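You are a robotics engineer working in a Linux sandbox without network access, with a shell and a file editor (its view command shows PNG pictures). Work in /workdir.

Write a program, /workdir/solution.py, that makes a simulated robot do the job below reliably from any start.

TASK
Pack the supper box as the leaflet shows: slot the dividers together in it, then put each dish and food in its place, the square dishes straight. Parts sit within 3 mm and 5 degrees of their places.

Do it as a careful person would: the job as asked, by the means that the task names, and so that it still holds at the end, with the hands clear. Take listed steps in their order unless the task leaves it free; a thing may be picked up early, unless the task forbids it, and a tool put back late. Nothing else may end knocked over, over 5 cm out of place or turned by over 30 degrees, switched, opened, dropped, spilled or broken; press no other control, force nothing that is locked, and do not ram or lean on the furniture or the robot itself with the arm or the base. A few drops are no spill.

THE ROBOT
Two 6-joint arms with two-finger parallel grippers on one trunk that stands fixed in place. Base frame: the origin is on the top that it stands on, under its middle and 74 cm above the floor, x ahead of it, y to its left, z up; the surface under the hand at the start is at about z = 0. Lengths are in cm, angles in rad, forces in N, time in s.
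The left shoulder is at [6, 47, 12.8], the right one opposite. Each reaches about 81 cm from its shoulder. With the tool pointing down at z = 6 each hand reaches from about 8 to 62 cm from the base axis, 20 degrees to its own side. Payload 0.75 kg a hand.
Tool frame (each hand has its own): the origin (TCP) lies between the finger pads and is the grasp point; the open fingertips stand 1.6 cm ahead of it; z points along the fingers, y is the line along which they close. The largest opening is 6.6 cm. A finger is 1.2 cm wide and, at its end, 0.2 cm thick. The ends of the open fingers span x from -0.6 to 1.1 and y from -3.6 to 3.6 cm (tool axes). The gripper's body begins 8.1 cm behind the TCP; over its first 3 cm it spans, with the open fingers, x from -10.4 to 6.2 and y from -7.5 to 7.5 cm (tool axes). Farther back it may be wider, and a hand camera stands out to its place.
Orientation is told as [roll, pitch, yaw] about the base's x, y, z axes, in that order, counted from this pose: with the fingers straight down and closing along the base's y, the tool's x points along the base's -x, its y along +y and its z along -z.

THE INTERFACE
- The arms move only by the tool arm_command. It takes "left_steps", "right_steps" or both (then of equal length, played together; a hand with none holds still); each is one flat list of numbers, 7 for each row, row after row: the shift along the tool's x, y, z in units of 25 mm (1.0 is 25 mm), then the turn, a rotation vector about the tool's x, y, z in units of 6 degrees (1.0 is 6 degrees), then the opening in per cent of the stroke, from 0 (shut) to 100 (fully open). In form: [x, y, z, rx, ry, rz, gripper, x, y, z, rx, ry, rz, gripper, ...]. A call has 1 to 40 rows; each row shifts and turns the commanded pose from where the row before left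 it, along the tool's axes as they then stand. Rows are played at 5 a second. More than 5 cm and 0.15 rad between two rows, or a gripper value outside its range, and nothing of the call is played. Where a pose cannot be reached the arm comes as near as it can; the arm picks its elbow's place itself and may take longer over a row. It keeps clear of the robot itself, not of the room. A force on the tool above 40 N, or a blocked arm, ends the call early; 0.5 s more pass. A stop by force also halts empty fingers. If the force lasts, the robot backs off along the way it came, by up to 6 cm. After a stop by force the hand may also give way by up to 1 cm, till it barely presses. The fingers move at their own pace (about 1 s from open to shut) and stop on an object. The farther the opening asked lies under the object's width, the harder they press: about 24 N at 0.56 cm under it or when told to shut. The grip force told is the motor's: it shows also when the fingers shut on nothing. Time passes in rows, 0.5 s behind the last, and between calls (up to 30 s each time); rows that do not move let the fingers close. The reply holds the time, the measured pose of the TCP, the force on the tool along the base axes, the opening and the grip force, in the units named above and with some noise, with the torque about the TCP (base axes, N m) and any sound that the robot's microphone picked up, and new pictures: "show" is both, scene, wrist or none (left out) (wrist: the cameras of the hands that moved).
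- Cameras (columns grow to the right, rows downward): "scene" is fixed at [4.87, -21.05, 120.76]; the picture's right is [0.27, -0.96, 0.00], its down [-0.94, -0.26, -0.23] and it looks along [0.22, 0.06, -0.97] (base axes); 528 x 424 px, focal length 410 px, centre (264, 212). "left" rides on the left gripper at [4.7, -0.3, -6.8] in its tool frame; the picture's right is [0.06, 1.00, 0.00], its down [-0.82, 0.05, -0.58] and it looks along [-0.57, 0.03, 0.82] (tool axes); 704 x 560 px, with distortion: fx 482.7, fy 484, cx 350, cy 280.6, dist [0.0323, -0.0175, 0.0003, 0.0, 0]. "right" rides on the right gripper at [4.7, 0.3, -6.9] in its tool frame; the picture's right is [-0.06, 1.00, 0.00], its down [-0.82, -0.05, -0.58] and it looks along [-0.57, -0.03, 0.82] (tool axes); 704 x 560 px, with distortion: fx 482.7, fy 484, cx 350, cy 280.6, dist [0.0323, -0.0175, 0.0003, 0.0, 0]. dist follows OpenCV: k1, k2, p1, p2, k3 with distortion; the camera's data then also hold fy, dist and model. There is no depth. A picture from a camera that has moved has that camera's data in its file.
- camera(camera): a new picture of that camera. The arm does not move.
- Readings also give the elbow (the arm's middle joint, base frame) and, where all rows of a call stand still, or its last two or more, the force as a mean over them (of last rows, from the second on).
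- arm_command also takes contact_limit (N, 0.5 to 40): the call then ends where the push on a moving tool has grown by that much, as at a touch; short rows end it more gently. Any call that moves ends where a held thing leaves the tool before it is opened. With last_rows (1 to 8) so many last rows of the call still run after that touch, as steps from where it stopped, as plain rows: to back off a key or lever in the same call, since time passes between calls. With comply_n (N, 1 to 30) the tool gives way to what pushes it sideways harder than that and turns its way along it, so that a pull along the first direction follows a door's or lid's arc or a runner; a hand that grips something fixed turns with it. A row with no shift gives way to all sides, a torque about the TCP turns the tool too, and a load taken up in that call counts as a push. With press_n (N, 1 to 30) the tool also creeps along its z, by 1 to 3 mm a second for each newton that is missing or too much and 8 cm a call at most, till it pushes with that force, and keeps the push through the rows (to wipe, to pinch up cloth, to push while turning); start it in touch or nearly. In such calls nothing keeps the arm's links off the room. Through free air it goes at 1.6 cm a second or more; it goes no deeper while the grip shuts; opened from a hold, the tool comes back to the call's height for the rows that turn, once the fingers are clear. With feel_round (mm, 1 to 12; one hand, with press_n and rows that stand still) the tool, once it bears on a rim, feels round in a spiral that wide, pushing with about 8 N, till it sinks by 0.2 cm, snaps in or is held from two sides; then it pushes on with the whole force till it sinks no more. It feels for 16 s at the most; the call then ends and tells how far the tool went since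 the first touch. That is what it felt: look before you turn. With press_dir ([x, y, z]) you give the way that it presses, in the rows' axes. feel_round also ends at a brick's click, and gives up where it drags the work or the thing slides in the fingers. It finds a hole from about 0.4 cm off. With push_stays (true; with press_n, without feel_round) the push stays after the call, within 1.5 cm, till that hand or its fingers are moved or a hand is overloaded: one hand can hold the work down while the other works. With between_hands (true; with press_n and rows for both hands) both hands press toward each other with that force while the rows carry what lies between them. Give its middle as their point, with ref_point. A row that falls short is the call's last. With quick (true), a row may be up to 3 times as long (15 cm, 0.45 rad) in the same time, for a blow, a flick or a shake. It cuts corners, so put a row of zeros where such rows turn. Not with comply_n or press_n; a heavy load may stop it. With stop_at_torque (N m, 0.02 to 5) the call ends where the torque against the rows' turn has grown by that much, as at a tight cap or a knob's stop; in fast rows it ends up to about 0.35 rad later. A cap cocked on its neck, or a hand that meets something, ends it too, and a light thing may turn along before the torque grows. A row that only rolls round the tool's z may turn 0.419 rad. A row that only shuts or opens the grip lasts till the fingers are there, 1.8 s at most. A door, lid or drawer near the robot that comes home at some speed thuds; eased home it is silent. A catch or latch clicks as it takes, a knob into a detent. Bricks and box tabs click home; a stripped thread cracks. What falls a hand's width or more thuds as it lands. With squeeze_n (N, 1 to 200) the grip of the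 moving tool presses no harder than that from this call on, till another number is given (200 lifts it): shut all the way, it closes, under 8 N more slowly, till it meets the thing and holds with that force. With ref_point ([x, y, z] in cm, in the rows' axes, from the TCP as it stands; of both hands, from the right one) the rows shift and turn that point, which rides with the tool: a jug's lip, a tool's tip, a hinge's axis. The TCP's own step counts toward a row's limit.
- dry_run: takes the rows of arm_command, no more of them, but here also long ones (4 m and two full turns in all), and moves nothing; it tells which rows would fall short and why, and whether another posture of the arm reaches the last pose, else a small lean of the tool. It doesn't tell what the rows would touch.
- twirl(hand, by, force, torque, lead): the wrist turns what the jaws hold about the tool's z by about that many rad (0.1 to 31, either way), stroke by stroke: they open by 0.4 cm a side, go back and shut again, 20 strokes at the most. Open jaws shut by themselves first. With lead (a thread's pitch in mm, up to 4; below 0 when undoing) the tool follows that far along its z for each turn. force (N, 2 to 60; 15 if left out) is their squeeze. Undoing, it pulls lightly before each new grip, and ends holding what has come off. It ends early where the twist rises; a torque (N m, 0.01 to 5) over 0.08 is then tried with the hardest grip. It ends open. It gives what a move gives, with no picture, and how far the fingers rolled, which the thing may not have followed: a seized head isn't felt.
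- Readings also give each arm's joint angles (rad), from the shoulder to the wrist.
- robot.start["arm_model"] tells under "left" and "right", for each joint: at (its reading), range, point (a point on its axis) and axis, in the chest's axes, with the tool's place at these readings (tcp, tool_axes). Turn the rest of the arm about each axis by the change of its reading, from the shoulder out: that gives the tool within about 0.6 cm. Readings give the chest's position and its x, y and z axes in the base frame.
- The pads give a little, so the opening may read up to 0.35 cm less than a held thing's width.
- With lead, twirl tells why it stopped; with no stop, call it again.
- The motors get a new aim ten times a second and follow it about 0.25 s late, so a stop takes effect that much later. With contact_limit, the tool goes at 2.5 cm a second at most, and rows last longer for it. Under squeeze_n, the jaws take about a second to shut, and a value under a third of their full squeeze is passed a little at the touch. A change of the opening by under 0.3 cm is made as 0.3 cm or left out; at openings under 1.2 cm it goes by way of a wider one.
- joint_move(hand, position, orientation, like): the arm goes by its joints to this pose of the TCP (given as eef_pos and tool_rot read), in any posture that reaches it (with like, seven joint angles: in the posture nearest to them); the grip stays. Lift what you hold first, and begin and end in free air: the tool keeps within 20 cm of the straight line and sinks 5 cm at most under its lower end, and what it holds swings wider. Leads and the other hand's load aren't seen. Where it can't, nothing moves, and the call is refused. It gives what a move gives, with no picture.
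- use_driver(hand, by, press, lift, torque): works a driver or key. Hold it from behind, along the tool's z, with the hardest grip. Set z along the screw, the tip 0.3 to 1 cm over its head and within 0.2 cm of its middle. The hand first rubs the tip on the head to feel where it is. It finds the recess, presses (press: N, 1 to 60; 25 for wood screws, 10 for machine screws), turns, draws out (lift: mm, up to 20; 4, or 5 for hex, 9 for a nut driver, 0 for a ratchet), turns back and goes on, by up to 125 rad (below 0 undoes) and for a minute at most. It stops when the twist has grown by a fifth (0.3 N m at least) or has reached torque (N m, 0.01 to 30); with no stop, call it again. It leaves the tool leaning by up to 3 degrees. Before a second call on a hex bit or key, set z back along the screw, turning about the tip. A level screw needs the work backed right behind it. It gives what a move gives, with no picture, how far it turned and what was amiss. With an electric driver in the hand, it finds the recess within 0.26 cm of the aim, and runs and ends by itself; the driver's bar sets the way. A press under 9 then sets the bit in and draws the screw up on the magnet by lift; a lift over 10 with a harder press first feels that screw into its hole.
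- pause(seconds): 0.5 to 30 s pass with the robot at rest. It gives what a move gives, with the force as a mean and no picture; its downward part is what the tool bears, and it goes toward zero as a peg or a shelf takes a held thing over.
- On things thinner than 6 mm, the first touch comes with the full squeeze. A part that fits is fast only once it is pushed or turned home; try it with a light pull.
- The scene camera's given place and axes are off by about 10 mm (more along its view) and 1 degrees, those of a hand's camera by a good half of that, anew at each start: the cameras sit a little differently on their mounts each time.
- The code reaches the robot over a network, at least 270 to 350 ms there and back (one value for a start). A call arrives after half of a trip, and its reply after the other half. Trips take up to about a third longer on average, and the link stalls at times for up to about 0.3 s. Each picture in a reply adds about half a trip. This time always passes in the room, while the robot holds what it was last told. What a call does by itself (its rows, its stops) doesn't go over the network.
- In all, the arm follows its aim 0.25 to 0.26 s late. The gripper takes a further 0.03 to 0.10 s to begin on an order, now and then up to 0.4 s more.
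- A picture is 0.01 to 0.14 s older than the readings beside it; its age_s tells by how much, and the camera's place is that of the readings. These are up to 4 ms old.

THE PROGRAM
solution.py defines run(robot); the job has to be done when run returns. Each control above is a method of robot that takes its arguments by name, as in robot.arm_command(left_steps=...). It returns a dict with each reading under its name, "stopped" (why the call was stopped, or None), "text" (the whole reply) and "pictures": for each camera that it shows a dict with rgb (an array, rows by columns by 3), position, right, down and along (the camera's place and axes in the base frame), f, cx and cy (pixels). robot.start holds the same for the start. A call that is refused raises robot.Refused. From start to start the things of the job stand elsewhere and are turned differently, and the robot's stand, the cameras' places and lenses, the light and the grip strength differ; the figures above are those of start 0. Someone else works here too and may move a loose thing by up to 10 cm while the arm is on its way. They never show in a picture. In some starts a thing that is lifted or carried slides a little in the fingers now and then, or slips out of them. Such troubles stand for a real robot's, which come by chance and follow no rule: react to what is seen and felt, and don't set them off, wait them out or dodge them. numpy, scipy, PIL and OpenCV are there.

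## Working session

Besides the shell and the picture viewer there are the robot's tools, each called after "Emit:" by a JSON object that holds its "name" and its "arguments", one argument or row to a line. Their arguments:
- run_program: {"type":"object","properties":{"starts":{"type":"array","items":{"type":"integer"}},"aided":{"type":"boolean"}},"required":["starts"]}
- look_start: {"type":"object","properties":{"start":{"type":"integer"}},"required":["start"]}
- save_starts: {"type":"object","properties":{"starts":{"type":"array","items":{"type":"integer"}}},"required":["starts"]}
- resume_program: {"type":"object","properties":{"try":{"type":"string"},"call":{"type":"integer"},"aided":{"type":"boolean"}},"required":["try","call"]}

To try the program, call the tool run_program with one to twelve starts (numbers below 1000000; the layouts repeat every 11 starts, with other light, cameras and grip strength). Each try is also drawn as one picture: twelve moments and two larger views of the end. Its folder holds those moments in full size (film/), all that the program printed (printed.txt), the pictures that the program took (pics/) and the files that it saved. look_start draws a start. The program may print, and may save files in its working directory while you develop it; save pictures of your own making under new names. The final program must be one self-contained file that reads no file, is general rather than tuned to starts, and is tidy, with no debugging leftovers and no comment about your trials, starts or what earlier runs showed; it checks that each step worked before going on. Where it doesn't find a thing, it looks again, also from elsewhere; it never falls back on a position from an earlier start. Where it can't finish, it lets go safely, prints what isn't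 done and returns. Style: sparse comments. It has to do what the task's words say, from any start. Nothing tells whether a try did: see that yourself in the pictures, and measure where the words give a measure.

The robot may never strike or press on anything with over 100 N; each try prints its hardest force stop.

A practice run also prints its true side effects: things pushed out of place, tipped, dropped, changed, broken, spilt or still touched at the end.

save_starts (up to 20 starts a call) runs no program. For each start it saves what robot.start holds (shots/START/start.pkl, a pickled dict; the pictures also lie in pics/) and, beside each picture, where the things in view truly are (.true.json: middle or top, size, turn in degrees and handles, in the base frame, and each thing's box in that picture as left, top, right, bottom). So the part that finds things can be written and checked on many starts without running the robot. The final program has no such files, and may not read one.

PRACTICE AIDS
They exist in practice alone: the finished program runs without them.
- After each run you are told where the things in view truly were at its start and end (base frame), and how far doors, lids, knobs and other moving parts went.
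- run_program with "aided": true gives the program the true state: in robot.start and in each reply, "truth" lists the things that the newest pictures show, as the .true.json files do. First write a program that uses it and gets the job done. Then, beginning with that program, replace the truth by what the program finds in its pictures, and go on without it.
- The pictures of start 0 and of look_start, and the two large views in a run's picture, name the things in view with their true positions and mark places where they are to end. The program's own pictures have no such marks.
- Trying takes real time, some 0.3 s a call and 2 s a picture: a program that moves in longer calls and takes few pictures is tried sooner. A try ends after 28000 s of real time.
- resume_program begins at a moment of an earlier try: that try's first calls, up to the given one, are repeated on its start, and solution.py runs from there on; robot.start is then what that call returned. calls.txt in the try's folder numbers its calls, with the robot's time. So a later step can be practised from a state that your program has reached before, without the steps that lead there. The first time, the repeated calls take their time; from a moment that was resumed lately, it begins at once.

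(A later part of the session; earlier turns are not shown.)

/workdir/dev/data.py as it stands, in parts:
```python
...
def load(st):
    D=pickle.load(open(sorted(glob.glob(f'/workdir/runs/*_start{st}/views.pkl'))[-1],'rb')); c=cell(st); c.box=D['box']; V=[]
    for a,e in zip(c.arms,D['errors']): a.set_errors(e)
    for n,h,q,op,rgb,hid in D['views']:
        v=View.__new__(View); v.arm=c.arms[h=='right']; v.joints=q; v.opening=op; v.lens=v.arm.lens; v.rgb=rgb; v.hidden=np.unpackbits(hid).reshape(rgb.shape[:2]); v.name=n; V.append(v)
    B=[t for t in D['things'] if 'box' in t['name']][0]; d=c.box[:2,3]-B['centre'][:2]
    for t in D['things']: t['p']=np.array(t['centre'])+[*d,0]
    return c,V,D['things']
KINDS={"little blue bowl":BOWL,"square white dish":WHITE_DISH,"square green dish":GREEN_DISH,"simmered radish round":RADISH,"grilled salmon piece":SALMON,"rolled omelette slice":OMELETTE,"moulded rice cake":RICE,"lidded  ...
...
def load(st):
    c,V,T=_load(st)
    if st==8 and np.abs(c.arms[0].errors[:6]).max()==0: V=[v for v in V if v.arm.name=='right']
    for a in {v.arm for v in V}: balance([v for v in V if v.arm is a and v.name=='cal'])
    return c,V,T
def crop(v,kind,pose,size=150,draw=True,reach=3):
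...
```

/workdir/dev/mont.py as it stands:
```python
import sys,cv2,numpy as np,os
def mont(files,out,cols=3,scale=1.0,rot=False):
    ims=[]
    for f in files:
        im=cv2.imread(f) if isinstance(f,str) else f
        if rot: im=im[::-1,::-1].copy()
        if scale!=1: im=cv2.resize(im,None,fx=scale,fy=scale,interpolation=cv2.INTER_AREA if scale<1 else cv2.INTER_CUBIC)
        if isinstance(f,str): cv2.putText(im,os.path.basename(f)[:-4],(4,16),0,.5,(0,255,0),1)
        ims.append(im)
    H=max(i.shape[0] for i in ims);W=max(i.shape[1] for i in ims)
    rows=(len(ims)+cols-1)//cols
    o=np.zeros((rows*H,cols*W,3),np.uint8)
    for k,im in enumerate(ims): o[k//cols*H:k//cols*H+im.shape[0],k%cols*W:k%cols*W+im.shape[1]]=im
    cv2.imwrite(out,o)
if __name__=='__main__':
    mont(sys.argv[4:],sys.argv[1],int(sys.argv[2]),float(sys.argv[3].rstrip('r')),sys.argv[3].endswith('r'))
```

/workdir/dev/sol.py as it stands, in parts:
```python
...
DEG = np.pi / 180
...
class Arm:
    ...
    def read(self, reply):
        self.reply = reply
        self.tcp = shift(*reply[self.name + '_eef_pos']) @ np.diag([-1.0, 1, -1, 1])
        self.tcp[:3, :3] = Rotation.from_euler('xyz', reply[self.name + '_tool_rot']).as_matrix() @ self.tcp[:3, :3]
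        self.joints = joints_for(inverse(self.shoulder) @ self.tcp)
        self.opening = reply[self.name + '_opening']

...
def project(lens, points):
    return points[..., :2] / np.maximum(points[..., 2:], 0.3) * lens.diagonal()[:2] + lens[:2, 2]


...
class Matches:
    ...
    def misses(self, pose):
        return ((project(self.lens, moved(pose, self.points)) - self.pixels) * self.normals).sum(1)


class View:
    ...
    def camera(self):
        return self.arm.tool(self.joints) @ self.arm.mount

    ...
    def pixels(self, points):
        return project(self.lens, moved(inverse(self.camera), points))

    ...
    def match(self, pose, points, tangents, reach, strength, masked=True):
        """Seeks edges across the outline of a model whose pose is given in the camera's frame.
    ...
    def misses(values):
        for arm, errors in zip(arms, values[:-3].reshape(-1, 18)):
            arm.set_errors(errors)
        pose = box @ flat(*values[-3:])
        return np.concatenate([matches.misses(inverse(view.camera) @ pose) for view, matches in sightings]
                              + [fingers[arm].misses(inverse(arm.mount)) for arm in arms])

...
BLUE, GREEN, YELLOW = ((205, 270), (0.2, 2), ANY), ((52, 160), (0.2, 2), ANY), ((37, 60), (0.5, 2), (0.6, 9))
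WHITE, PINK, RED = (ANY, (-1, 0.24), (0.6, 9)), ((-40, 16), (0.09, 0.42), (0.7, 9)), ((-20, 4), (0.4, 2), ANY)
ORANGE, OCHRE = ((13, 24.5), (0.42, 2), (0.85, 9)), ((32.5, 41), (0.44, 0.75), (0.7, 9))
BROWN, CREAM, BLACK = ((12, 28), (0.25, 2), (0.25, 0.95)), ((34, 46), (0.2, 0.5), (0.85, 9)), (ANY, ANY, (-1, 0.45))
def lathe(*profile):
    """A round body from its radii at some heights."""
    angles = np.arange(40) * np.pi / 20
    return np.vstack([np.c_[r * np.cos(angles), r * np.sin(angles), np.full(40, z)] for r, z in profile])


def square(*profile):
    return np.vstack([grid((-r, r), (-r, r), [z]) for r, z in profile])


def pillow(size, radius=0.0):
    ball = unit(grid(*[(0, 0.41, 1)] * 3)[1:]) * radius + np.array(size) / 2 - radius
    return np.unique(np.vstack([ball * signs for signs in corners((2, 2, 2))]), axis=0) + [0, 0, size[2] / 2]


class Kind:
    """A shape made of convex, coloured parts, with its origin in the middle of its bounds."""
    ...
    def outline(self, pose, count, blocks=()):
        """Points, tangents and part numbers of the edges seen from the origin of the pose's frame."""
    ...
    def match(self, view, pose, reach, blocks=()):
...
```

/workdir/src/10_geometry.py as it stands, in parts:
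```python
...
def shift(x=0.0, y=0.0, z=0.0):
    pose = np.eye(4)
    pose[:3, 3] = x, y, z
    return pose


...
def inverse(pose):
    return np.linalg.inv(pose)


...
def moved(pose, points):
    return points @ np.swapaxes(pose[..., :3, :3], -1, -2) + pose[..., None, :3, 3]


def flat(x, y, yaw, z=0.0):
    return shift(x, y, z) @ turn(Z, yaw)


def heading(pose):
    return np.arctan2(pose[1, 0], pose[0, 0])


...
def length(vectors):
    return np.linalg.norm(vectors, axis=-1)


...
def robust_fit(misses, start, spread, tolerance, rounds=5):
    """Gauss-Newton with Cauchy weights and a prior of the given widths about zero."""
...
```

View /workdir/w/a.png

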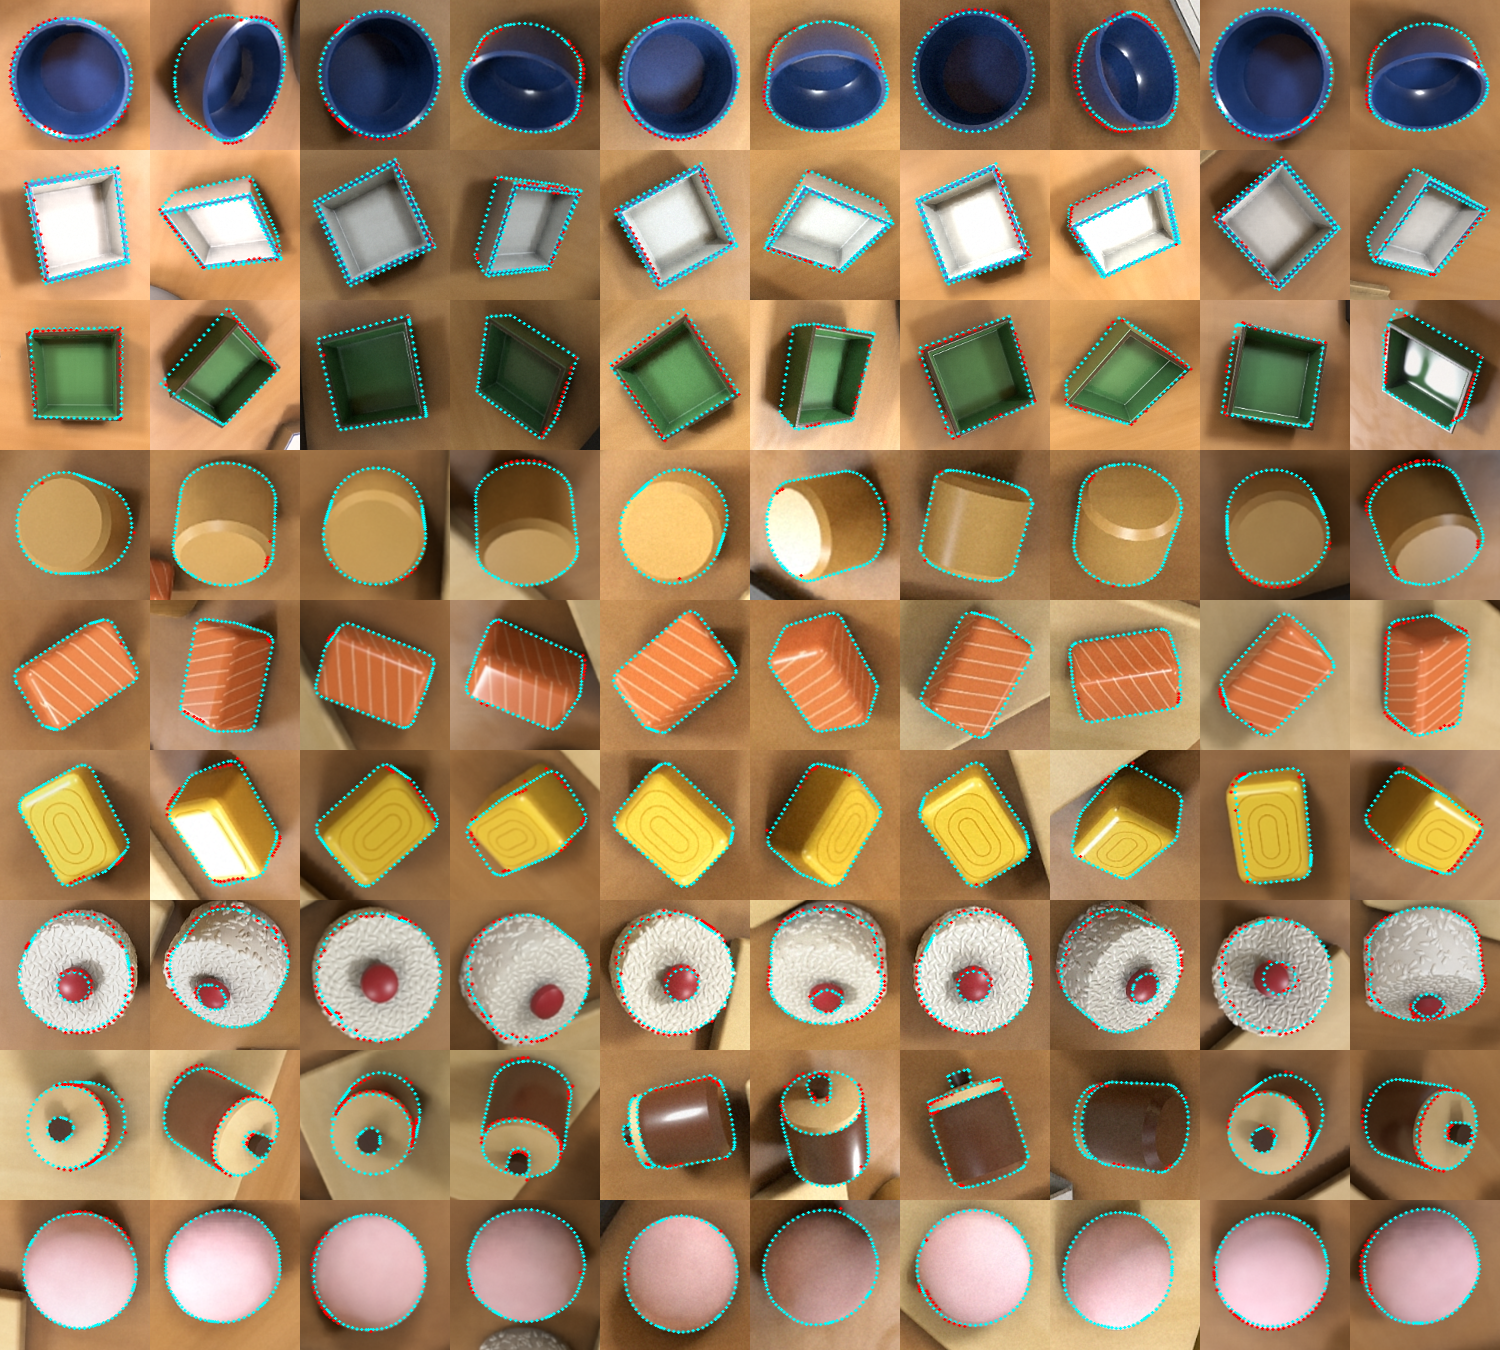

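```bash
cd /workdir && cat > dev/fitshape.py <<'E'
exec(open('/workdir/dev/data.py').read())
from scipy.optimize import least_squares
import sys
def ell(r,z0,z1): return lathe(*[(r*np.cos(a),(z0+z1)/2+(z1-z0)/2*np.sin(a)) for a in np.radians([-70,-35,0,35,70])])
M={"little blue bowl":([2.0,2.45,.6,2.7,2.4,2.4],lambda p:[(lathe((p[0],0),(p[1],p[2]),(p[3],p[4]),(p[3]-.05,2.5)),BLUE)]),
"square white dish":([2.5,2.85,2.62,1.8],lambda p:[(square((p[0],0),(p[1],p[3])),WHITE),(square((p[1],p[3])),BLUE),(square((p[2],p[3]+.01)),WHITE)]),
"square green dish":([2.5,2.85,2.62,1.8],lambda p:[(square((p[0],0),(p[1],p[3])),GREEN),(square((p[1],p[3])),BLACK),(square((p[2],p[3]+.01)),GREEN)]),
"simmered radish round":([1.45,1.75,.3,3.1],lambda p:[(lathe((p[0],0),(p[1],p[2]),(p[1],p[3]-p[2]),(p[0],p[3])),OCHRE)]),
"grilled salmon piece":([4,2.6,2.3,.4],lambda p:[(pillow(p[:3],p[3]),ORANGE)]),
"rolled omelette slice":([3.8,2.8,2.4,.45],lambda p:[(pillow(p[:3],p[3]),YELLOW)]),
"moulded rice cake":([2.3,2.55,.3,2.6,2.3,3,.72,3.0,3.8],lambda p:[(lathe((p[0],0),(p[1],p[2]),(p[1],p[3]),(p[4],p[5])),WHITE),(ell(p[6],p[7],p[8]),RED)]),
"lidded soy pot":([1.6,1.9,.35,3.2,1.7,3.7,1.75,4.1,.4,.5,4.9],lambda p:[(lathe((p[0],0),(p[1],p[2]),(p[1],p[3]),(p[4],p[5])),BROWN),(lathe((p[6],p[5]),(p[6],p[7])),CREAM),(lathe((p[8],p[7]),(p[9],p[10])),BROWN)]),
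"pink bean sweet":([1.8,2.3,2.4,2.2,1.6,.8,3.1],lambda p:[(lathe((p[0],0),(p[1],.45),(p[2],1.1),(p[3],1.9),(p[4],2.6),(p[5],2.98),(.1,p[6])),PINK)])}
D=[load(st) for st in range(11)]; ims=[]
for n,(p0,f) in M.items():
    p=np.array(p0,float); obs=[]
    def kind(p):
        K=Kind(n,KINDS[n].period/DEG,f(p)); K.parts=[(P+[0,0,K.size[2]/2-KINDS[n].size[2]/2],c) for P,c in K.parts]; return K
    for c,V,T in D:
        for v in V:
            if v.name==n:
                t=[t for t in T if t['name']==n][0]
                if not t['tilt']: obs.append([v,inverse(v.camera)@flat(*t['p'][:2],t['yaw']*DEG-(heading(c.box)-[b for b in T if 'box' in b['name']][0]['yaw']*DEG+np.pi/2)%np.pi*-1-np.pi/2,t['foot_top_z'][0]+KINDS[n].size[2]/2)])
    for it in range(4):
        K=kind(p); E=[]
        for o in obs:
            v,pose=o
            for reach in ((10,5,3) if it==0 else (3,)):
                m=K.match(v,pose,reach); d=robust_fit(lambda d:m.misses(shift(*d)@pose),[0,0],np.array([1.,1]),reach/3); pose=shift(*d)@pose
            o[1]=pose; m=K.match(v,pose,4); P,_,parts=K.outline(pose,70); E.append((v,pose,m,parts[length(P[None]-m.points[:,None]).argmin(1)]))
        def res(p):
            K=kind(p); out=[]
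            for v,pose,m,parts in E:
                for k in np.unique(parts):
                    u=project(v.lens,moved(pose,K.parts[k][0])); sel=parts==k
                    out.append((u@m.normals[sel].T).max(0)-(m.pixels[sel]*m.normals[sel]).sum(1))
            return np.r_[np.concatenate(out),(p-p0)*10]
        r=least_squares(res,p,loss='cauchy',f_scale=.8,diff_step=1e-3,max_nfev=8); p=r.x
    print(n,p,'med',np.median(np.abs(r.fun)).round(2)); K=kind(p)
    ims+=[crop(v,K,v.camera@pose,220) for v,pose in obs[2:8]]
mont(ims,'/workdir/w/a.png',6)
E
time OMP_NUM_THREADS=1 python3 dev/fitshape.py
```

```text
little blue bowl [1.98 2.41 0.44 2.8  2.45 2.4 ] med 0.31
square white dish [2.45 2.82 2.58 1.76] med 0.42
square green dish [2.45 2.79 2.59 1.77] med 0.62
simmered radish round [1.52 1.76 0.26 3.12] med 0.26
grilled salmon piece [4.04 2.65 2.32 0.46] med 0.2
rolled omelette slice [3.81 2.8  2.44 0.54] med 0.34
moulded rice cake [2.53 2.69 0.34 2.63 2.54 2.89 0.81 2.82 3.8 ] med 0.47
lidded soy pot [1.51 1.86 0.38 3.18 1.7  3.68 1.78 4.1  0.27 0.5  4.95] med 0.42
pink bean sweet [1.8  2.39 2.43 2.27 1.66 0.8  3.1 ] med 0.29
real	0m8.656s
user	0m7.496s
sys	0m1.245s
```

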